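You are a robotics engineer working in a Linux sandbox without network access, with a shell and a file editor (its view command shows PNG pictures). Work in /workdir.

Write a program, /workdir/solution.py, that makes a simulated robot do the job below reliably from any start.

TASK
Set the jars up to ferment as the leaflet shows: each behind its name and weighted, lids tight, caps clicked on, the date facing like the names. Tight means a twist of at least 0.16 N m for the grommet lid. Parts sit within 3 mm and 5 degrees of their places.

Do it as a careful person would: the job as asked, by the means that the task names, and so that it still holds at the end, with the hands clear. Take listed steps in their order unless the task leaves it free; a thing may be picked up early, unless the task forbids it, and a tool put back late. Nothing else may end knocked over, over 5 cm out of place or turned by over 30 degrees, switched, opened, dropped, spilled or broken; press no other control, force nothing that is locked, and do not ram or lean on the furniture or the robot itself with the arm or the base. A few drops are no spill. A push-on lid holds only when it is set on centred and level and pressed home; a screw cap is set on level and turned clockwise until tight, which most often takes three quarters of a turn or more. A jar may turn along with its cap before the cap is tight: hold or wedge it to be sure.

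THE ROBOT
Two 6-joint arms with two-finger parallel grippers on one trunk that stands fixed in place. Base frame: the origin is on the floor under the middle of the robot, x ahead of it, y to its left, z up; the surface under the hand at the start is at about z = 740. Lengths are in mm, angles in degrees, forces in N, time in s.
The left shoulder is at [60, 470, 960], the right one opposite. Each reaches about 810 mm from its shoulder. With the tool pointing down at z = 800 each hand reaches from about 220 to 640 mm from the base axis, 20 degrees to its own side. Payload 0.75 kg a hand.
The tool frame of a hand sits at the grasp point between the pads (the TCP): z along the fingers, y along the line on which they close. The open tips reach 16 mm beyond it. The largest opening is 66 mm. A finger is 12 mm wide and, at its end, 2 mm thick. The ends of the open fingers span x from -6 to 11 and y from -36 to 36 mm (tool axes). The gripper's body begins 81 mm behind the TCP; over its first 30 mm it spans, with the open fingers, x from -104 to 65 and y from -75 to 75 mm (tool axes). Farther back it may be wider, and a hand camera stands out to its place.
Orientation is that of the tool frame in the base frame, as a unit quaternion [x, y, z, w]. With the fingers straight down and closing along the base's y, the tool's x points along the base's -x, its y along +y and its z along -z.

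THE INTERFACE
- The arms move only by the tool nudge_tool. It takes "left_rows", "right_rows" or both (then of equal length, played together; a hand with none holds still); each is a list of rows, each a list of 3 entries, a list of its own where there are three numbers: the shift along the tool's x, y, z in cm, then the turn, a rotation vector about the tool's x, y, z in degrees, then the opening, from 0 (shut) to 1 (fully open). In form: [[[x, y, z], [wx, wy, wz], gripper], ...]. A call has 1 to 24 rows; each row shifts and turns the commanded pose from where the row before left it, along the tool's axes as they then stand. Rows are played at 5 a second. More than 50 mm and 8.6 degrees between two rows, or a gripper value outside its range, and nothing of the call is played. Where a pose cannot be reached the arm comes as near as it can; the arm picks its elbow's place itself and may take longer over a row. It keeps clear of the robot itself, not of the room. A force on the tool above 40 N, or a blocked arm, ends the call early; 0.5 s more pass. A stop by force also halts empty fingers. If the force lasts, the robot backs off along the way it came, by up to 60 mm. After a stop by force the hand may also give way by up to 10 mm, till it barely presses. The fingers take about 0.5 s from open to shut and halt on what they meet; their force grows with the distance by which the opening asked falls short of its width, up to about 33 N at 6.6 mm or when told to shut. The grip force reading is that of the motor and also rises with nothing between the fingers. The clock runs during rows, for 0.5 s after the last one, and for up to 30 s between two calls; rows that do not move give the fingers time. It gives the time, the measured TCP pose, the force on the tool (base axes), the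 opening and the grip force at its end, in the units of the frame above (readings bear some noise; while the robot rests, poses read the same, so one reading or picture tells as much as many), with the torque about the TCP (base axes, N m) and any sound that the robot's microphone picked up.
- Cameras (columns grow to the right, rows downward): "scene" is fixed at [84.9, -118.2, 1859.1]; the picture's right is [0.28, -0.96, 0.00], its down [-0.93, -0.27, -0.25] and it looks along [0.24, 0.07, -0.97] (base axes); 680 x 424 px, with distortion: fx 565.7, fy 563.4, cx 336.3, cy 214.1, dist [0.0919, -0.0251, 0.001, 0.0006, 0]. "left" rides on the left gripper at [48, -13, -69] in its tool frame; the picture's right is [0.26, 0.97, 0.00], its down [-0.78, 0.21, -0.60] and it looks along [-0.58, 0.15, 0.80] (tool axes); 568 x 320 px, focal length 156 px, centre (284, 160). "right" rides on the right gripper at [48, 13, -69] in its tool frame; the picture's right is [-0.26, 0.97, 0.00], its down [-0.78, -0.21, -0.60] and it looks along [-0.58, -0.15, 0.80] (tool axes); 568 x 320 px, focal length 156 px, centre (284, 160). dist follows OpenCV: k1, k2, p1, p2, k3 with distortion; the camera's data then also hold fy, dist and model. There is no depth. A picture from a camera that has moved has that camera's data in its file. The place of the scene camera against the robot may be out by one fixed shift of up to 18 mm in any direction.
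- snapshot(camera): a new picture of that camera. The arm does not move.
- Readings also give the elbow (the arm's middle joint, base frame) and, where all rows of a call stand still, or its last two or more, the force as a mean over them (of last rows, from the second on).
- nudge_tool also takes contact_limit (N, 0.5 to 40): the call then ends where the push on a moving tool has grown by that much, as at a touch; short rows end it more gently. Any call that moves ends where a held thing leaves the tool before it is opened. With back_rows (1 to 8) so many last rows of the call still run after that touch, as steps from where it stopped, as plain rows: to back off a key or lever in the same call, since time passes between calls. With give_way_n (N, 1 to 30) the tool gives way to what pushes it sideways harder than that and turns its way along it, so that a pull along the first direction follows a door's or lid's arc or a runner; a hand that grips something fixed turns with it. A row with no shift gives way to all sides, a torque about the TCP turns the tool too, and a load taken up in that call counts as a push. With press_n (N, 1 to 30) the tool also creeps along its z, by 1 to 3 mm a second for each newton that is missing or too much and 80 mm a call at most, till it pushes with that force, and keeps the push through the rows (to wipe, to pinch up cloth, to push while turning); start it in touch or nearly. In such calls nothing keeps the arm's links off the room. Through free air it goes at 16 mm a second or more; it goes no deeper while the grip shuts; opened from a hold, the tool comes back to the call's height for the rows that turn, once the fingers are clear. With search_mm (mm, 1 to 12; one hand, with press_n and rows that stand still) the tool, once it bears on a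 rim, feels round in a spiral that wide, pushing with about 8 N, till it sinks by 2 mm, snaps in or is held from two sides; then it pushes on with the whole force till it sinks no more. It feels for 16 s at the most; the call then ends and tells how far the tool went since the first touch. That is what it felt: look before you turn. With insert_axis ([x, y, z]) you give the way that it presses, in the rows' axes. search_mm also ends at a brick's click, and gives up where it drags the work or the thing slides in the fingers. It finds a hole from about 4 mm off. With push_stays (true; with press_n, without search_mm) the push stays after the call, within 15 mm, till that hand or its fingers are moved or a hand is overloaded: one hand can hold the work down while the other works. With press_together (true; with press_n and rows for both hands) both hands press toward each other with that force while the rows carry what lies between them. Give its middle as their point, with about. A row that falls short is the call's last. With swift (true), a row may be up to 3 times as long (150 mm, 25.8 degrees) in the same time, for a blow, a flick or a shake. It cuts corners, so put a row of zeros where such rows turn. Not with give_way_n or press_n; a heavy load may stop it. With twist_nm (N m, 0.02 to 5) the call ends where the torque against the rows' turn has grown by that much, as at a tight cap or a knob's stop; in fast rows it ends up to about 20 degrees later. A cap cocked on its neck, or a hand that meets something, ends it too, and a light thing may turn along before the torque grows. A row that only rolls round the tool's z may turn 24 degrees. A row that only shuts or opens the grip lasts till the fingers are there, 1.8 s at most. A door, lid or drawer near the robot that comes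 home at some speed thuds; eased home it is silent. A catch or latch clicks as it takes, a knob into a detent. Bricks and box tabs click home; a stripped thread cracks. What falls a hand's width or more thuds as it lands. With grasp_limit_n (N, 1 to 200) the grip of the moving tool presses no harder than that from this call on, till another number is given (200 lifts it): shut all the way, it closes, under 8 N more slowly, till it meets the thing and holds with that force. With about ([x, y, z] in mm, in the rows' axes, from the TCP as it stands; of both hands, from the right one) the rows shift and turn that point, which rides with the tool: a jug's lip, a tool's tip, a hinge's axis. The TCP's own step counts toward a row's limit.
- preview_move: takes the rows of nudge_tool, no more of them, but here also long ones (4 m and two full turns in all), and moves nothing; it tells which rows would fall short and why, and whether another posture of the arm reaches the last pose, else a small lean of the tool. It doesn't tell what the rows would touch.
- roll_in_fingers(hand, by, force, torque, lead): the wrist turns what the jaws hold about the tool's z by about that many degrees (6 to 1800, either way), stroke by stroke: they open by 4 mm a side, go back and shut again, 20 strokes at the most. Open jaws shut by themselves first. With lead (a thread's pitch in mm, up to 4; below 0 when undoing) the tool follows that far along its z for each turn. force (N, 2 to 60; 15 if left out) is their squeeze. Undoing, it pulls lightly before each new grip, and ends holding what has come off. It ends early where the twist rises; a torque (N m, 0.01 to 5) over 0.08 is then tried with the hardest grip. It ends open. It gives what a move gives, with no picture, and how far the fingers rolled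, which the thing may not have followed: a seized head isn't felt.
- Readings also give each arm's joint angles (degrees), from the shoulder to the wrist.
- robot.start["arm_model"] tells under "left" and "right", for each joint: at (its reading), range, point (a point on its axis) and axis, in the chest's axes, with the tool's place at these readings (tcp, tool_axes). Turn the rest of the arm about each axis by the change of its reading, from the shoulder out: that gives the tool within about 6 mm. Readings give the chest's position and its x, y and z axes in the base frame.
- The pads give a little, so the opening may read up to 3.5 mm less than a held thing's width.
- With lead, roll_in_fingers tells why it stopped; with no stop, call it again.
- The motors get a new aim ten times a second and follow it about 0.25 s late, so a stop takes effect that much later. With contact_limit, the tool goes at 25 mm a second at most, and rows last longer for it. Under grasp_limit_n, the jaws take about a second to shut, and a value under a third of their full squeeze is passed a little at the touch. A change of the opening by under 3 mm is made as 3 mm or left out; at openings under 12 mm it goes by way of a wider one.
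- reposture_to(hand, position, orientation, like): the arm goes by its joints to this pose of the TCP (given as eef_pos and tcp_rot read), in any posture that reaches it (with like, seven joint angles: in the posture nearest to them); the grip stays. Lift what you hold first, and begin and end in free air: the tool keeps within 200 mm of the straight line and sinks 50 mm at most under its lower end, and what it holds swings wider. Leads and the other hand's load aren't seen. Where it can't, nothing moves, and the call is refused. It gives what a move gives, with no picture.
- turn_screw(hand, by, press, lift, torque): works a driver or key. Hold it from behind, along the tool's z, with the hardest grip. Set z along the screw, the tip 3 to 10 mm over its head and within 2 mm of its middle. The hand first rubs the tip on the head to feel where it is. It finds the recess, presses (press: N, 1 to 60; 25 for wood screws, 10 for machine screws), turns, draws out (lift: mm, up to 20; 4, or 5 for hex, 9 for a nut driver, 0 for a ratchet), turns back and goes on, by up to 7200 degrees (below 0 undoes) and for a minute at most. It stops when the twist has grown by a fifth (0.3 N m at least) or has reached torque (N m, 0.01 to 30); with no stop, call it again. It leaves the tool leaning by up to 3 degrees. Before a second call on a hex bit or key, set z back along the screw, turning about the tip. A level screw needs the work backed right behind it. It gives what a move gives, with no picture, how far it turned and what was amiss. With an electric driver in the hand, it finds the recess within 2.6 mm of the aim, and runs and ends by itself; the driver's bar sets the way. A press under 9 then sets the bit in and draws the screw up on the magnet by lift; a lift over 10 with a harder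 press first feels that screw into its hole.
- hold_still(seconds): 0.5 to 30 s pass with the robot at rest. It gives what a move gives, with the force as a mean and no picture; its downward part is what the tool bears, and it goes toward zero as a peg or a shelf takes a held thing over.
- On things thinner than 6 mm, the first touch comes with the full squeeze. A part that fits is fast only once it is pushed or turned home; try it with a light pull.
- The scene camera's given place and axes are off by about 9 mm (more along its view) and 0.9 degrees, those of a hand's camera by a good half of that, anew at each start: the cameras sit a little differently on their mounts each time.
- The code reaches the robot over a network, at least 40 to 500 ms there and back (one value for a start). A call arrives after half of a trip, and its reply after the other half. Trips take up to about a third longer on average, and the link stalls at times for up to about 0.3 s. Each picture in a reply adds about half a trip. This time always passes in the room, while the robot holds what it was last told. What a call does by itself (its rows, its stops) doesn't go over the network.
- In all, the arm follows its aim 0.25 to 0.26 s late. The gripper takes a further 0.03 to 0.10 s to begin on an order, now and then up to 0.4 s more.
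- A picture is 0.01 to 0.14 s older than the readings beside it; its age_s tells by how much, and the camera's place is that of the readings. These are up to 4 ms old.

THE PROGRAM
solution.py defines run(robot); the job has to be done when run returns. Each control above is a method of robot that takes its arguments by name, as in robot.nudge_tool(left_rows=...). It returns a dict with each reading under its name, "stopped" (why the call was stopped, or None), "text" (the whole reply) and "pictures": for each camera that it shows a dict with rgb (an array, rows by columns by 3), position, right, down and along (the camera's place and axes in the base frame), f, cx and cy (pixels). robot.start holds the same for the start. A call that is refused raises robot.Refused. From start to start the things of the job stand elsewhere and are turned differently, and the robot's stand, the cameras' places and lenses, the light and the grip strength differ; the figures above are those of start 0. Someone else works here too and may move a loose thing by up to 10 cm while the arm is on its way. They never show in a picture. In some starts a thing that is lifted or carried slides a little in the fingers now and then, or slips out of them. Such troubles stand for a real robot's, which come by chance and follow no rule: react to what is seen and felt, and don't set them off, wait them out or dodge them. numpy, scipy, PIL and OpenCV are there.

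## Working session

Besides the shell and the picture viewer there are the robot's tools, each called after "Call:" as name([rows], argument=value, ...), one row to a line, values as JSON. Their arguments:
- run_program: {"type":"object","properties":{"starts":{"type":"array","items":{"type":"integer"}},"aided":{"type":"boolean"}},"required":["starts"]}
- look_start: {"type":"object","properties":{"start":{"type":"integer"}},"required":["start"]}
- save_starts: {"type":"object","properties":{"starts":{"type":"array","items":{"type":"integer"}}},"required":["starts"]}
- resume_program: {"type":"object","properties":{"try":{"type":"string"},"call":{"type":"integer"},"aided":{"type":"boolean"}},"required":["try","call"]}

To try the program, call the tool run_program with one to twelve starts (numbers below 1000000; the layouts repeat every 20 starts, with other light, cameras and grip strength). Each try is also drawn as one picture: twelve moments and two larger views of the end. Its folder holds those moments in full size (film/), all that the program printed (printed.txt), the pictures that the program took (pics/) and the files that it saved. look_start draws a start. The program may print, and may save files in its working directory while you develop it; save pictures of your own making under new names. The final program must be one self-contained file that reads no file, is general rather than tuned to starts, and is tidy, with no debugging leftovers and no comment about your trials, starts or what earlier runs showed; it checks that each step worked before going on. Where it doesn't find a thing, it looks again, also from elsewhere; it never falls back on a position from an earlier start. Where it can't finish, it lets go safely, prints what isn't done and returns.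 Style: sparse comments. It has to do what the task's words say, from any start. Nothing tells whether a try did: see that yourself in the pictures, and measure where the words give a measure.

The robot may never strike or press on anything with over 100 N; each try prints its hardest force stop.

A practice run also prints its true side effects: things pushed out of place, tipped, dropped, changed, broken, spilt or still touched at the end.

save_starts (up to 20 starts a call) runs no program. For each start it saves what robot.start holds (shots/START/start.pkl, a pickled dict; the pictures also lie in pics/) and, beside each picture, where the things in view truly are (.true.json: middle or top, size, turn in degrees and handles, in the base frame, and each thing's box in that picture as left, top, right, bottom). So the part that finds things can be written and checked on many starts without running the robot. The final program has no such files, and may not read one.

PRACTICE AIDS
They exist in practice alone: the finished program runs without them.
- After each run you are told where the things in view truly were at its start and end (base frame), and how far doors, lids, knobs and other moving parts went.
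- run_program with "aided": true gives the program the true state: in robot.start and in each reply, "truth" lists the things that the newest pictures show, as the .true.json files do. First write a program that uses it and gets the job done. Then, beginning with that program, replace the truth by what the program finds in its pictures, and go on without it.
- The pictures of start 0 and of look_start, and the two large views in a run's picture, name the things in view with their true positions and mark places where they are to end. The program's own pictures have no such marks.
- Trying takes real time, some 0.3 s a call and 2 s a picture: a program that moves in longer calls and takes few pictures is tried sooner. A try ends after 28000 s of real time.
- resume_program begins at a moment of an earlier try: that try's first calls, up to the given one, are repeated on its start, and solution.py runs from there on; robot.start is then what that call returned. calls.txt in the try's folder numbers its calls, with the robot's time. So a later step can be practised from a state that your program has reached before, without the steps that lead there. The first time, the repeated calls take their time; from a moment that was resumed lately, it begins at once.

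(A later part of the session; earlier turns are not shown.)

```bash
cd /workdir && ls && wc -l src/*.py dev/*.py && cat src/a_head.py src/b_arm.py
```

```text
dev
pics
runs
shots
solution.py
src
start0
view
    81 src/a_head.py
   198 src/b_arm.py
   276 src/c_view.py
   159 src/d_things.py
   117 src/da_find.py
   133 src/e_plan.py
    94 src/f_load.py
   181 src/g_scene.py
   243 src/h_job.py
     2 dev/_state.py
     8 dev/a1.py
    29 dev/a10.py
    10 dev/a11.py
    66 dev/a12.py
    22 dev/a2.py
    64 dev/a3.py
    23 dev/a4.py
    43 dev/a5.py
    24 dev/a6.py
    13 dev/a7.py
    32 dev/a8.py
    15 dev/a9.py
     4 dev/crop.py
    41 dev/e1.py
    20 dev/e2.py
    17 dev/e3.py
    22 dev/e4.py
    37 dev/env.py
    15 dev/f1.py
     6 dev/f2.py
    15 dev/k1.py
    11 dev/k2.py
    14 dev/k3.py
    11 dev/k4.py
    40 dev/lib.py
    23 dev/mont.py
    11 dev/p1.py
    21 dev/p2.py
    10 dev/p3.py
     8 dev/p4.py
    26 dev/plan1.py
    26 dev/plan2.py
     9 dev/r1.py
    21 dev/rec.py
    76 dev/rings.py
     7 dev/s1.py
    18 dev/s2.py
     5 dev/state.py
    10 dev/tile.py
    19 dev/v1.py
    13 dev/w1.py
    14 dev/w2.py
    14 dev/w3.py
    14 dev/w4.py
    14 dev/w5.py
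    10 dev/w6.py
    14 dev/w7.py
    12 dev/w8.py
     9 dev/w9.py
    76 dev/x1.py
     8 dev/x1a.py
    24 dev/x1b.py
    33 dev/x1c.py
    41 dev/x1d.py
    11 dev/x2.py
    50 dev/x3.py
    89 dev/y1.py
     1 dev/y2.py
  2823 total
"""Sets up the fermenting set in the leaflet's order: slate, jars, weights, lids, airlocks, caps."""
from dataclasses import dataclass, field, replace
from itertools import combinations

import cv2
import numpy as np
from scipy.optimize import least_squares, minimize
from scipy.spatial.transform import Rotation

X, Y, Z = np.eye(3)


class Trouble(Exception):
    """A step did not work."""


def turn(degrees):
    return cv2.Rodrigues(np.radians(np.asarray(degrees, float)))[0]


def turn_of(matrix):
    return Rotation.from_matrix(matrix).as_rotvec(degrees=True)


def norm(v):
    return float(np.linalg.norm(v))


def unit(v):
    return v / (np.linalg.norm(v, axis=-1, keepdims=True) + 1e-12)


def wrap(degrees):
    return (degrees + 180) % 360 - 180


def heading(v):
    return float(np.degrees(np.arctan2(v[1], v[0])))


def at_height(p, z):
    return np.array([p[0], p[1], z], float)


def grid(xs, ys, zs):
    return np.stack(np.meshgrid(xs, ys, zs, indexing="ij"), axis=-1).reshape(-1, 3)


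@dataclass
class Pose:
    p: np.ndarray
    R: np.ndarray = field(default_factory=lambda: np.eye(3))

    def __matmul__(self, other):
        if isinstance(other, Pose):
            return Pose(self.p + self.R @ other.p, self.R @ other.R)
        return self.p + np.asarray(other, float) @ self.R.T

    def inv(self):
        return Pose(-self.R.T @ self.p, self.R.T)

    def shifted(self, by):
        return Pose(self.p + by, self.R)

    def towards(self, other, part):
        return Pose(self.p + part * (other.p - self.p), turn(part * turn_of(other.R @ self.R.T)) @ self.R)

    @property
    def yaw(self):
        return heading(np.cross(self.R[:, 1], Z))

    @property
    def tilt(self):
        return float(np.degrees(np.arccos(np.clip(abs(self.R[2, 2]), 0, 1))))


def pointing(yaw, lean=0.0):
    """Tool axes: fingers down, the camera looking towards `yaw`, the fingers leaning that way."""
    return turn(yaw * Z) @ turn((180 - lean) * Y)


UPPER_ARM, FOREARM, HAND = np.array([60.0, 0, 300]), 300.0, 199.7
LOWEST = np.array([-172, -100, 22, -172, 8, -172])
HIGHEST = np.array([172, 67, 174, 172, 122, 172])
SAG = np.array([0, -0.135, -0.19, -0.8, -0.8, 0])  # degrees per N m
GIVE = np.array([1.0, 0.25, 0.3, 4, 1.5, 5.5])  # degrees per N m
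FRICTION = np.array([0.25, 0.5, 0.5, 0.12, 0.2, 0.4])  # degrees
RUN_UP = np.array([0.35, 0.9, 0.7, 0.3, -0.8, 0.5])  # degrees, enough to set every joint sliding
MOUNTS = {"left": Pose(np.array([47.8, -12.5, -69.3]), turn([-31.15, -24.0, 72.4])),
          "right": Pose(np.array([47.9, 12.5, -70.0]), turn([-25.7, -33.37, 100.8]))}
OFFSET, BASE, MOUNT_TURN, MOUNT_SHIFT, LENS, FLEX = (slice(*s) for s in
                                                     ((0, 6), (6, 9), (9, 12), (12, 15), (15, 18), (18, 20)))
SPREAD = np.repeat([3, 8, 0.6, 6, 0.5, 0.04], [6, 3, 3, 3, 3, 2])
WIDEST = 66.0
PAD, TIPS = np.array([0.0, 0, 11]), np.array([2.0, 0, 16.8])


class Arm:
    """One arm. Poses are true ones; `errors` holds how they differ from the motors' readings."""

    def __init__(self, robot, name):
        self.robot, self.name = robot, name
        self.side = 1 if name == "left" else -1
        self.shoulder = np.add(robot.start["chest position"], robot.start["arm_model"][name]["point"][1])
        self.errors = np.zeros(len(SPREAD))
        self.grip = WIDEST
        self.trim, self.drag = np.array([0, 0.7, 0.6, -0.4, 0.2, 0]), np.zeros(6)
        self.push = np.zeros(3)
        self.sightings, self.snapped = [], False
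        self.read(robot.start)
        self.aim, self.command = self.q.copy(), self.q.copy()

    def chain(self, q):
        s = self.side
        upper = turn(-s * q[0] * Z) @ turn(q[1] * Y)
        fore = upper @ turn((q[2] - 90) * Y)
        rolled = fore @ turn(-s * q[3] * X)
        hand = rolled @ turn(q[4] * Y) @ turn(-s * q[5] * X) @ turn(90 * Y)
        elbow = self.shoulder + upper @ UPPER_ARM
        wrist = elbow + FOREARM * fore[:, 0]
        axes = np.array([-s * Z, upper[:, 1], upper[:, 1], -s * fore[:, 0], rolled[:, 1], -s * hand[:, 2]])
        points = np.array([self.shoulder, self.shoulder, elbow, wrist, wrist, wrist])
        return Pose(wrist + HAND * hand[:, 2], hand), axes, points

    def solve(self, pose):
        w = pose.p - HAND * pose.R[:, 2] - self.shoulder
        a, b, d = norm(UPPER_ARM), FOREARM, norm(w)
        crank = np.degrees(np.arctan2(UPPER_ARM[0], UPPER_ARM[2]))
        at_shoulder, at_elbow = np.degrees(np.arccos(np.clip(
            [(a * a + d * d - b * b) / (2 * a * d), (a * a + b * b - d * d) / (2 * a * b)], -1, 1)))
        lift = np.degrees(np.arctan2(np.hypot(w[0], w[1]), w[2])) - at_shoulder - crank
        bend = 180 - at_elbow + crank
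        m = (turn(heading(w) * Z) @ turn((lift + bend - 90) * Y)).T @ pose.R @ turn(-90 * Y)
        wrist = np.degrees([np.arctan2(m[1, 0], -m[2, 0]), np.arccos(np.clip(m[0, 0], -1, 1)),
                            np.arctan2(m[0, 1], m[0, 2])])
        return np.array([-self.side * heading(w), lift, bend, -self.side * wrist[0], wrist[1], -self.side * wrist[2]])

    def gravity(self, q):
        tool, axes, points = self.chain(q)
        shoulder, elbow, wrist = points[1:4]
        torque = np.zeros(6)
        for joints, mass, centre in ((2, 0.8, (shoulder + elbow) / 2), (3, 0.75, (elbow + wrist) / 2),
                                     (5, 0.9, wrist + 0.45 * (tool.p - wrist))):
            arm = centre - points[:joints]
            torque[:joints] += 9.81e-3 * mass * (arm[:, 0] * axes[:joints, 1] - arm[:, 1] * axes[:joints, 0])
        return torque

    def offsets(self, q, errors):
        off = errors[OFFSET].copy()
        off[1:3] += errors[FLEX] * (self.gravity(q)[1:3] - [8, 3.7])
        return off

    def tool_at(self, q, errors=None):
        errors = self.errors if errors is None else errors
        return self.chain(q + self.offsets(q, errors))[0].shifted(errors[BASE])

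    def joints_for(self, pose):
        q = self.solve(pose.shifted(-self.errors[BASE]))
        return q - self.offsets(q, self.errors)

    def mount(self, errors=None):
        errors = self.errors if errors is None else errors
        nominal = MOUNTS[self.name]
        return Pose(nominal.p + errors[MOUNT_SHIFT], turn(errors[MOUNT_TURN]) @ nominal.R)

    def reaches(self, pose, spare=0.0):
        q = self.joints_for(pose)
        return bool(np.all(q > LOWEST + spare) and np.all(q < HIGHEST - spare))

    @property
    def tool(self):
        return self.tool_at(self.q)

    def read(self, reply):
        def get(key):
            return reply[f"{self.name}_{key}"]
        self.q = self.solve(Pose(np.array(get("eef_pos")), Rotation.from_quat(get("tcp_rot")).as_matrix()))
        self.opening = get("opening")
        self.force = np.array(reply.get(f"{self.name}_mean force", get("contact_force")))
        self.torque = np.array(get("wrist_torque"))
        self.snapped |= "snap" in reply.get("text", "")
        self.reply = reply
        return reply

    def play(self, commands):
        """Plays joint commands as rows of nudge_tool."""
        path = [self.command]
        for command in commands:
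            step = self.chain(path[-1])[0].inv() @ self.chain(command)[0]
            parts = int(max(norm(step.p) / 42, norm(turn_of(step.R)) / 7.8)) + 1
            path += list(np.linspace(path[-1], command, parts + 1)[1:])
        for first in range(1, len(path), 24):
            rows, pose = [], self.chain(self.command)[0]
            for self.command in path[first:first + 24]:
                goal = self.chain(self.command)[0]
                step, pose = pose.inv() @ goal, goal
                rows.append([(step.p / 10).tolist(), turn_of(step.R).tolist(), self.grip / WIDEST])
            reply = self.read(self.robot.nudge_tool(**{self.name + "_rows": rows}))
            if reply["stopped"] or "out of reach" in reply["text"]:
                self.push = np.zeros(3)
                self.relax()
                self.command = self.q.copy() if reply["stopped"] else self.command_for(self.q)
                raise Trouble(reply["stopped"] or f"the {self.name} arm cannot get there")

    def command_for(self, q):
        tool, axes, points = self.chain(q)
        torque = np.sum(axes * np.cross(tool @ PAD - points, self.push), axis=1) / 1000
        return q + SAG * self.gravity(q) + GIVE * torque + self.drag + self.trim

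    def commands_for(self, path):
        """Commands that make the joints follow a path in spite of their sag and friction."""
        commands = []
        for q in path:
            self.drag = np.clip(self.drag + 5 * (q - self.aim), -FRICTION, FRICTION)
            self.aim = q
            commands.append(self.command_for(q))
        return commands

    def follow(self, path, rest=0):
        self.play(self.commands_for(path + path[-1:] * rest))

    def relax(self):
        """From the next command on, aims at where the arm is."""
        self.aim, self.drag = self.q.copy(), np.zeros(6)

    def line(self, start, goal, speed):
        rows = int(max(norm(goal.p - start.p) * 5 / speed, norm(turn_of(goal.R @ start.R.T)) / 6.5)) + 1
        return [self.joints_for(start.towards(goal, k / rows)) for k in range(1, rows + 1)]

    def sweep(self, start, end):
        """Joint values from `start` to `end`, eased at both ends."""
        shift = self.chain(start)[0].inv() @ self.chain(end)[0]
        rows = int(max(norm(shift.p) / 28, norm(turn_of(shift.R)) / 5.5, max(abs(end - start)) / 7)) + 1
        parts = np.arange(1, rows + 1) / rows
        return [start + (part - np.sin(2 * np.pi * part) / 12) * (end - start) for part in parts]

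    @property
    def goal(self):
        return self.tool_at(self.aim)

    def move(self, *goals, speed=190, rest=0):
        path, start = [], self.goal
        for goal in goals:
            path += self.line(start, goal, speed)
            start = goal
        self.follow(path, rest)

    def press(self, force, rest=1):
        """Brings the push of the fingers to `force`, where they are aimed."""
        commands = []
        for self.push in np.linspace(self.push, force, int(norm(force - self.push) / 2.5) + 2)[1:]:
            commands.append(self.command_for(self.aim))
        self.play(commands + commands[-1:] * rest)

    def fingers(self, opening):
        self.grip = opening
        self.play([self.command] * 3)

    def settle(self, goal, within, point=PAD, tries=4):
        """Comes down on `goal` again and again, till `point` of the tool is near its place, above all sideways."""
        q, sideways = self.joints_for(goal), unit(np.cross(Z, goal.p - self.shoulder))
        for k in range(tries):
            self.follow([q - RUN_UP * part for part in (1, 1, 0.65, 0.3, 0)])
            miss = self.tool @ point - goal @ point
            self.trim += np.clip(max(0.85 / (1 + 0.7 * k), 0.3) * (q - self.q), -2, 2)
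            if abs(miss @ sideways) < within and norm(miss) < within + 2:
                break
        self.drag[[0, 3, 5]] = 0
        return miss

    def look(self):
        picture = self.robot.snapshot(camera=self.name)["pictures"][self.name]
        axes = Rotation.from_matrix(np.array([picture[k] for k in ("right", "down", "along")]).T).as_matrix()
        camera = Pose(np.array(picture["position"], float), axes)
        self.sightings.append((self.chain(self.q)[0].inv() @ camera).p)
        given = Pose(np.median(self.sightings, axis=0), MOUNTS[self.name].R)
        return View(self, picture, self.solve(camera @ given.inv()), self.opening)
```

```bash
cd /workdir && cat src/c_view.py src/d_things.py
```

```text
MAT_Z, CADDY_Z = 754.0, 790.0
POCKETS = np.array([[0, 100.0, 0], [0, 0, 0], [0, -100, 0]])
SLOT = np.array([45.0, -50, 0])
FINGER = np.array([[5.3, 0, 16.8], [-1.5, 0, 16.8], [-23.9, 6.2, -46], [17.6, 22.8, -30], [8.5, 2.2, 16]])
KNUCKLE = np.array([[17, 2, -14], [29, 5, -36], [33, 7, -52], [33, 38, -52], [28, 36, -36], [-24, 6, -62],
                    [-24, 40, -62]])


@dataclass
class Outline:
    """Points on edges, the edges' directions there, and which side is the outer one."""
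    points: np.ndarray
    along: np.ndarray
    out: np.ndarray

    def __add__(self, other):
        return Outline(*(np.vstack([getattr(self, k), getattr(other, k)]) for k in ("points", "along", "out")))

    def __getitem__(self, keep):
        return Outline(self.points[keep], self.along[keep], self.out[keep])

    def moved(self, pose):
        return Outline(pose @ self.points, self.along @ pose.R.T, self.out @ pose.R.T)

    def flipped(self):
        return Outline(self.points, self.along, -self.out)


NOTHING = Outline(*np.zeros((3, 0, 3)))


def segment(a, b, out, count, margin=0.08):
    a, b = np.array(a, float), np.array(b, float)
    points = a + np.linspace(margin, 1 - margin, count)[:, None] * (b - a)
    return Outline(points, np.tile(unit(b - a), (count, 1)), np.tile(unit(np.array(out, float)), (count, 1)))


def circle(radius, centre, count=36):
    angles = np.arange(count) * 2 * np.pi / count
    out = np.stack([np.cos(angles), np.sin(angles), 0 * angles], axis=1)
    return Outline(radius * out + centre, np.cross(Z, out), out)


def rectangle(centre, half_x, half_y, count_x, count_y, margin=0.08):
    return sum((segment(centre + s * a - b, centre + s * a + b, s * a, count, margin) for s in (1, -1)
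                for a, b, count in ((half_x * X, half_y * Y, count_y), (half_y * Y, half_x * X, count_x))), NOTHING)


def finger_outline(opening):
    outline = NOTHING
    for side in (1, -1):
        near, far, root, back, tip = (FINGER + opening / 2 * Y) * [1, side, 1]
        middle = (near + far + root + back) / 4
        outline += segment(near, far, Z - side * Y, 4, 0.2)
        outline += segment(far, root, (far + root) / 2 - middle, 16, 0.05)
        outline += segment(tip, tip + 0.85 * (back - tip), (tip + back) / 2 - middle, 10, 0.1)
    return outline


CADDY_BORDER = rectangle(8 * X, 52, 150, 12, 30)
CADDY_TOP = sum((circle(29, pocket).flipped() for pocket in POCKETS), CADDY_BORDER)
SLOT_RIM = rectangle(SLOT, 3.4, 25.6, 2, 8, 0.15).flipped()


def sample(image, uv):
    """The image's values at any array of pixel positions."""
    flat = np.clip(uv.reshape(-1, 2), -9, 9999).astype(np.float32)
    flat = np.pad(flat, ((0, -len(flat) % 256), (0, 0))).reshape(-1, 256, 2)
    values = cv2.remap(np.asarray(image, np.float32), flat, None, cv2.INTER_LINEAR, borderMode=cv2.BORDER_REPLICATE)
    return values.reshape(-1, *image.shape[2:])[:uv.size // 2].reshape(uv.shape[:-1] + image.shape[2:])


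def blur(image, sigma):
    return cv2.GaussianBlur(np.asarray(image, np.float32), (0, 0), sigma)


class View:
    """A picture of a hand's camera."""

    def __init__(self, arm, picture, q, opening):
        self.arm, self.q, self.opening = arm, q, opening
        self.rgb = np.asarray(picture["rgb"], np.float32)
        self.lens = np.array([picture["f"], picture["cx"] - 0.5, picture["cy"] - 0.5])
        self.smooth = blur(self.rgb, 0.6)
        self.log = np.log(self.smooth + 12)
        self.grain = 1 + np.median(np.linalg.norm(np.diff(self.smooth[:120], axis=1), axis=2))
        self.update()

    def update(self):
        self.tool = self.arm.tool_at(self.q)
        self.camera = self.tool @ self.arm.mount()
        self.hidden = np.zeros(self.rgb.shape[:2], np.uint8)
        for side in (1, -1):
            for part in (FINGER, np.vstack([FINGER[2:4], KNUCKLE])):
                self.cover(self.hidden, self.tool @ ((part + self.opening / 2 * Y) * [1, side, 1]))
        self.hidden = cv2.dilate(self.hidden, np.ones((5, 5)))
        self.hidden[[0, 1, -2, -1]] = self.hidden[:, [0, 1, -2, -1]] = 1

    def project(self, points, camera=None, errors=None):
        camera = camera or self.camera
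        lens = self.lens + (self.arm.errors if errors is None else errors)[LENS]
        local = (points - camera.p) @ camera.R
        return lens[0] * local[..., :2] / np.maximum(local[..., 2:], 3) + lens[1:]

    def colours(self, points, normal=Z, steepness=0.55):
        """The logarithms of the colours at points of a surface; NaN where it isn't well in sight."""
        uv, rays = self.project(points), unit(points - self.camera.p)
        seen = (sample(self.hidden, uv) == 0) & (rays @ normal < -steepness) & (rays @ self.camera.R[:, 2] > 0.2)
        return np.where(seen[..., None], sample(self.log, uv), np.nan)

    def cover(self, mask, points):
        hull = cv2.convexHull(np.clip(self.project(points), -3000, 3000).round().astype(np.int32))
        cv2.fillConvexPoly(mask, hull, 1)
        return mask

    def trace(self, outline, camera=None):
        """Where an outline lies in the picture, and its outward normals there."""
        uv = self.project(outline.points, camera)
        along = unit(self.project(outline.points + 0.1 * outline.along, camera) - uv)
        normal = along[..., ::-1] * [1, -1]
        out = self.project(outline.points + 0.1 * outline.out, camera) - uv
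        return uv, normal * np.sign(np.sum(normal * out, axis=-1, keepdims=True))

    def contrast(self, uv, normal):
        return np.linalg.norm(sample(self.smooth, uv + 0.7 * normal) - sample(self.smooth, uv - 0.7 * normal), axis=-1)

    def edges(self, image, outline, reach, least, camera=None, hidden=None):
        """The strongest drop of `image` across each point of the outline, within `reach` pixels."""
        uv, normal = self.trace(outline, camera)
        steps = np.arange(-reach - 1.5, reach + 1.51, 0.25)
        probes = uv[:, None] + steps[None, :, None] * normal[:, None]
        profile = sample(image, probes)
        drop = profile[:, :-8] - profile[:, 8:]
        best = drop.argmax(axis=1)
        inner = np.clip(best, 2, drop.shape[1] - 3)
        before, peak, after = (drop[np.arange(len(uv)), inner + k] for k in (-2, 0, 2))
        offset = steps[inner + 4] + 0.25 * (before - after) / np.minimum(before - 2 * peak + after, -1e-9)
        covered = sample(self.hidden if hidden is None else hidden, probes).max(axis=1) > 0
        return uv + offset[:, None] * normal, normal, (best == inner) & (peak > least) & ~covered, ~covered

    def warmth(self):
        """+1 on wood, -1 on the blue mat, 0 where the fingers are."""
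        warm = self.log[..., 0] - self.log[..., 2]
        return np.clip((warm - 0.1) / 0.25, -1, 1) * (1 - self.hidden)


def caddy_pose(values):
    return Pose(at_height(values, CADDY_Z), turn(values[2] * Z))


def spot_caddy(view):
    """Rough x, y and yaw of the caddy: a long wooden top with the mat all round it."""
    cell, corner = 4, np.array([50, -550])
    x, y = np.meshgrid(*(c + cell * np.arange(n) for c, n in zip(corner, (170, 275))), indexing="ij")
    plan = sample(view.warmth(), view.project(np.stack([x, y, 0 * x + CADDY_Z], axis=-1))).astype(np.float32)
    found = []
    for yaw in range(-30, 31, 4):
        u, v = np.meshgrid(*[cell * np.arange(-48, 49)] * 2, indexing="ij")
        local = np.stack([u, v, 0 * u], axis=-1) @ turn(yaw * Z) - 8 * X
        depth = np.maximum(abs(local[..., 0]) - 52, abs(local[..., 1]) - 150)
        inside, around = depth < -4, (depth > 4) & (depth < 32)
        score = cv2.filter2D(plan, -1, (inside / inside.sum() - around / around.sum()).astype(np.float32),
                             borderType=cv2.BORDER_CONSTANT)
        k = np.unravel_index(score.argmax(), score.shape)
        found.append((score[k], x[k], y[k], yaw))
    score, *values = max(found)
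    return np.array(values, float) if score > 0.9 else None


def nudged(camera, by):
    return Pose(camera.p + 3 * by[3:], turn(by[:3]) @ camera.R)


def match_caddy(view, caddy):
    """The caddy's edges in a view whose camera is known only roughly."""
    top = CADDY_TOP.moved(caddy)
    wood = view.warmth() > 0.5
    if wood.sum() < 500:
        return None
    red = view.log[..., 0]
    under = view.cover(np.zeros_like(view.hidden), caddy @ CADDY_BORDER.points) > 0
    level = np.percentile(red[wood & under] if (wood & under).sum() > 200 else red[wood], 70)
    bright = ((wood & (red > level - 0.2)) - 0.5) * (1 - view.hidden)
    by = np.zeros(6)
    for sigma, depth in ((6, 12), (3, 6), (1.5, 3)):
        smooth = blur(bright, sigma) * (1 - view.hidden)

        def misfit(v):
            inner, outer = (sample(smooth, view.project(top.points + s * depth * top.out, nudged(view.camera, v)))
                            for s in (-1, 1))
            return np.sum(outer - inner) + 0.05 * v @ v
        by = minimize(misfit, by, method="Powell", options=dict(xtol=0.05, ftol=1e-3)).x
    top = (CADDY_TOP + SLOT_RIM).moved(caddy)
    for reach in (5, 3, 2):
        uv, normal, good, free = view.edges(view.rgb[..., 0] ** 1.5, top, reach, 250, nudged(view.camera, by))

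        def misses(v):
            return np.sum((view.project(top.points, nudged(view.camera, v)) - uv) * normal, axis=1)[good]
        by = least_squares(lambda v: np.r_[misses(v), 0.01 * v], by, loss="soft_l1", f_scale=0.3).x
    if good.sum() < 60 or good.sum() < 0.7 * free.sum() or np.median(abs(misses(by))) > 0.4:
        return None
    return (CADDY_TOP + SLOT_RIM).points[good], uv[good], normal[good]


def match_fingers(arm, views):
    """Finds the camera's place on its mount roughly, from the dark fingers."""
    outline = finger_outline(views[0].opening)
    light = np.max([view.log.max(axis=2) for view in views], axis=0)
    light = np.clip(light, *np.percentile(light, [15, 45]))
    nominal, shift = MOUNTS[arm.name], np.zeros(3)
    for sigma in (9, 5, 2.5, 1.2):
        smooth = blur(light, sigma)

        def misfit(v):
            uv, normal = views[0].trace(outline, nominal.shifted(v))
            return np.mean(sample(smooth, uv - sigma * normal) - sample(smooth, uv + sigma * normal)) + 1e-5 * v @ v
        shift = minimize(misfit, shift, method="Powell", options=dict(xtol=0.05, ftol=1e-4)).x
    arm.errors[MOUNT_SHIFT] = shift


def calibration_poses(arm, caddy):
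    for turned, lean, distance, along in ((0, 10, 190, 20), (-45, 20, 125, 60), (55, 0, 135, 80),
                                          (10, -15, 130, 70), (85, 20, 150, 30), (0, 30, 140, -30)):
        for nearer in range(0, 200, 20):
            target = caddy @ [8, arm.side * (along + nearer), 0]
            axes = pointing(heading(target - arm.shoulder) + arm.side * turned, lean)
            pose = Pose(target - axes @ [25, 0, distance], axes)
            if arm.reaches(pose, 6):
                yield pose
                break


def calibrate(arm, views, matches, caddy):
    """Fits the arm's errors, and the caddy's x, y and yaw, to the edges of the caddy and the fingers."""
    count = len(SPREAD)
    values, fingers = np.r_[arm.errors, caddy], []
    for view in views:
        outline = finger_outline(view.opening)
        uv, normal, good, _ = view.edges(-blur(view.rgb.max(axis=2), 0.6), outline, 3, 20, arm.mount(), 0 * view.hidden)
        fingers.append((outline.points[good], uv[good], normal[good]))

    def misses(v):
        errors, mount = v[:count], arm.mount(v[:count])
        parts = []
        for view, match, (points, uv, normal) in zip(views, matches, fingers):
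            parts.append(np.sum((view.project(points, mount, errors) - uv) * normal, axis=1) / 0.5)
            if match:
                points, uv, normal = match
                seen = view.project(caddy_pose(v[count:]) @ points, arm.tool_at(view.q, errors) @ mount, errors)
                parts.append(np.sum((seen - uv) * normal, axis=1) / 0.4)
        return np.concatenate(parts)

    def with_priors(v):
        return np.r_[misses(v), v[:count] / SPREAD, (v[count:] - caddy) / [40, 40, 8]]
    values = least_squares(with_priors, values).x
    values = least_squares(with_priors, values, loss="soft_l1").x
    arm.errors = values[:count]
    for view in views:
        view.update()
    return values[count:]




def unite(arms, caddies):
    """Turns and shifts the frames of the arms, as little as may be, till both see the caddy at one place."""
    def errors_for(common):
        for arm, own in zip(arms, caddies):
            errors, change = arm.errors.copy(), caddy_pose(common) @ caddy_pose(own).inv()
            errors[0] -= arm.side * (common[2] - own[2])
            errors[BASE] = change @ (arm.shoulder + errors[BASE]) - arm.shoulder
            yield errors
    common = least_squares(lambda v: np.ravel(list(errors_for(v)) / SPREAD), caddies[0]).x
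    for arm, errors in zip(arms, list(errors_for(common))):
        arm.errors = errors
    return caddy_pose(common)
@dataclass(eq=False)
class Kind:
    name: str
    radius: float
    height: float
    width: float  # the fingers' opening when they hold it
    gap: float  # their opening round it
    pads: float  # the height at which they take it
    lift: float  # frees it from its stand
    lean: float  # the most that the hand leans to fit it
    seat: float  # the height of its foot when it is set in
    depth: float  # how far it has gone in by then
    weight: float = 0.0


SLATE = Kind("slate", 25, 70, 5, 30, 52, 38, 30, 764, 26, 0.4)
JAR = Kind("jar", 28, 100, 55, 66, 68, 48, 20, 764, 26, 2.5)
WEIGHT = Kind("weight", 19, 22, 12, 21, 17, 34, 15, 840, 24, 0.3)
LID = Kind("lid", 28, 27, 54, 66, 9, 34, 0, 858.3, 5.7)
AIRLOCK = Kind("airlock", 16, 66, 30.5, 50, 46, 36, 50, 864.8, 14.5)
CAP = Kind("cap", 19, 12, 37, 56, 8, 24, 15, 924.8, 6)
TIGHT_Z, PITCH = 851.8, 4.0


@dataclass(eq=False)
class Thing:
    kind: Kind
    pose: Pose  # of the middle of its foot
    hue: float = 0.0
    place: int = None  # the pocket that a jar belongs in

    def __str__(self):
        return self.kind.name

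    @property
    def block(self):
        if self.kind is SLATE:
            return Block(self.pose, 3, 25, 0, self.pose.p[2] + SLATE.height)
        return Block(self.pose, 0, 0, self.kind.radius, self.pose.p[2] + self.kind.height)


@dataclass
class Block:
    """An upright obstacle: a rectangle with a round border, up to a height."""
    pose: Pose
    half_x: float
    half_y: float
    radius: float
    top: float

    def distance(self, points):
        local = abs((points - self.pose.p) @ self.pose.R)[..., :2] - [self.half_x, self.half_y]
        aside = np.linalg.norm(np.maximum(local, 0), axis=-1) + np.minimum(local.max(axis=-1), 0) - self.radius
        return np.maximum(aside, points[..., 2] - self.top)


def ring(radius, z, eye=None, half=0):
    """A level circle; with `half` 1 or -1, the half that faces the eye or the other one."""
    outline = circle(radius, z * Z, int(24 + radius))
    return outline[half * np.sum(outline.out * (eye - outline.points), axis=1) >= 0] if half else outline


def wall(radius, low, high, eye):
    """The sides of an upright cylinder's silhouette."""
    outline, away = NOTHING, norm(eye[:2])
    for side in (1, -1) if away > 1.2 * radius else ():
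        out = turn((heading(eye) + side * np.degrees(np.arccos(radius / away))) * Z)[:, 0]
        outline += segment(radius * out + low * Z, radius * out + high * Z, out, int((high - low) / 4))
    return outline


def slab(half_x, half_y, low, high, eye):
    """The edges of a box that border on faces which the eye sees."""
    outline, half, middle = NOTHING, np.array([half_x, half_y, (high - low) / 2]), (high + low) / 2 * Z
    for k, (a, b) in enumerate(((Y, Z), (X, Z), (X, Y))):
        for u, v in ((a, b), (a, -b), (-a, b), (-a, -b)):
            centre, along = middle + (u + v) * half, np.eye(3)[k] * half
            if u @ (eye - centre) > 0 or v @ (eye - centre) > 0:
                outline += segment(centre - along, centre + along, u + v, int(half[k] / 2) + 2, 0.15)
    return outline


def outline_of(kind, eye):
    if kind is SLATE:
        edges = slab(3, 25, 0, 70, eye)
        return edges[edges.points[:, 2] > 27]
    if kind is JAR:
        return ring(25.25, 76.2) + ring(21.45, 100.35) + ring(24.55, 100.35) + wall(28, 40, 80, eye)
    if kind is WEIGHT:
        return ring(18.75, 9) + ring(6.8, 9.3, eye, 1)
    if kind is LID:
        grommet = ring(10.35, 26.55, eye, -1) + ring(10.3, 15.8, eye, 1) + wall(10.4, 17, 26, eye) + ring(5.3, 26.55)
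        return ring(27.9, 15, eye, -1) + ring(28.05, 0.6, eye, 1) + grommet
    if kind is AIRLOCK:
        return ring(15.8, 66.4) + ring(13.35, 66.4) + ring(15.8, 22.7, eye, 1) + wall(15.75, 25, 64, eye)
    return ring(18.6, 12.1, eye, -1) + ring(17.95, 12.6, eye, 1) + ring(18.5, 1.6, eye, 1)


def displaced(pose, by):
    """`pose` shifted by by[:3] and turned by by[3:], in its own axes."""
    return pose @ Pose(by[:3], turn(by[3:]))


def best_laid(view, candidates, normal, hidden):
    """Which of the candidates, each the points of an outline, lies best on the picture's edges."""
    uv = view.project(candidates)
    free, strength = sample(hidden, uv) == 0, view.contrast(uv, normal)
    score = np.sum(free * strength / (strength + 3 * view.grain), axis=1)
    return np.argmax(score / (free.sum(axis=1) + 0.2 * len(normal)))


def search(view, outline, reach, hidden):
    """The level shift, within `reach`, that lays an outline best on the picture's edges."""
    best, normal = np.zeros(3), view.trace(outline)[1]
    pixel = norm(outline.points.mean(axis=0) - view.camera.p) / view.lens[0]
    for step, reach in ((1.2 * pixel, reach), (0.4 * pixel, 1.3 * pixel)):
        steps = step * np.arange(-int(reach / step), int(reach / step) + 1)
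        shifts = best + grid(steps, steps, [0])
        best = shifts[best_laid(view, outline.points + shifts[:, None], normal, hidden)]
    return best


def fit(view, outline, pose, spread, hidden, about=None):
    """Fits the pose of an outline to the edges near it. Gives the pose and the part of the outline that was met."""
    about = Pose(outline.points.mean(axis=0) if about is None else about)
    centre, local, by = pose @ about, outline.moved(about.inv()), np.zeros(6)
    steps, spread = np.arange(-2, 2.01, 0.25), np.array(spread, float)
    for width in (1.5, 1.0, 0.8):
        uv, normal = view.trace(local.moved(displaced(centre, by)))
        probes = uv[:, None] + steps[None, :, None] * normal[:, None]
        strength = view.contrast(probes, normal[:, None])
        peaks = (strength[:, 1:-1] >= strength[:, :-2]) & (strength[:, 1:-1] > strength[:, 2:])
        best = np.argmax(peaks * strength[:, 1:-1] * np.exp(-0.5 * (steps[1:-1] / width) ** 2), axis=1)
        before, peak, after = (strength[np.arange(len(uv)), best + k] for k in range(3))
        offset = steps[best + 1] + 0.125 * (before - after) / np.minimum(before - 2 * peak + after, -1e-9)
        free = sample(hidden, probes).max(axis=1) == 0
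        good = free & peaks.any(axis=1) & (peak > 2.5 * view.grain)
        found, trust = uv + offset[:, None] * normal, peak / (peak + 4 * view.grain)

        def misses(v):
            return np.sum((view.project(displaced(centre, v) @ local.points) - found) * normal, axis=1)
        by = spread * least_squares(lambda v: np.r_[(trust * misses(v * spread))[good] / 0.4, v], by / (spread + 1e-9),
                                    loss="soft_l1", max_nfev=12).x
    met = good & (abs(misses(by)) < 0.6)
    return displaced(centre, by) @ about.inv(), met.sum() / max(free.sum(), 0.35 * len(uv))


def bulk(kind):
    if kind is SLATE:
        return grid([-4, 4], [-26, 26], [-1, 71])
    levels = {LID: (0, 17), WEIGHT: (0, 9), AIRLOCK: (22, 67)}.get(kind, (0, kind.height))
    return np.vstack([circle(kind.radius + 1.5, z * Z).points for z in levels] + [circle(6, 0 * Z).points])


def sight(view, outline, pose, reach, hidden, yaw=0.0):
    """The pose of a standing thing that is known to within `reach`, and how much of its outline was met."""
    pose = pose.shifted(search(view, outline.moved(pose), reach, hidden))
    found, met = fit(view, outline, pose, [3, 3, 0.7, 0, 0, yaw], hidden)
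    return Pose(at_height(found.p, pose.p[2]), found.R), met
```

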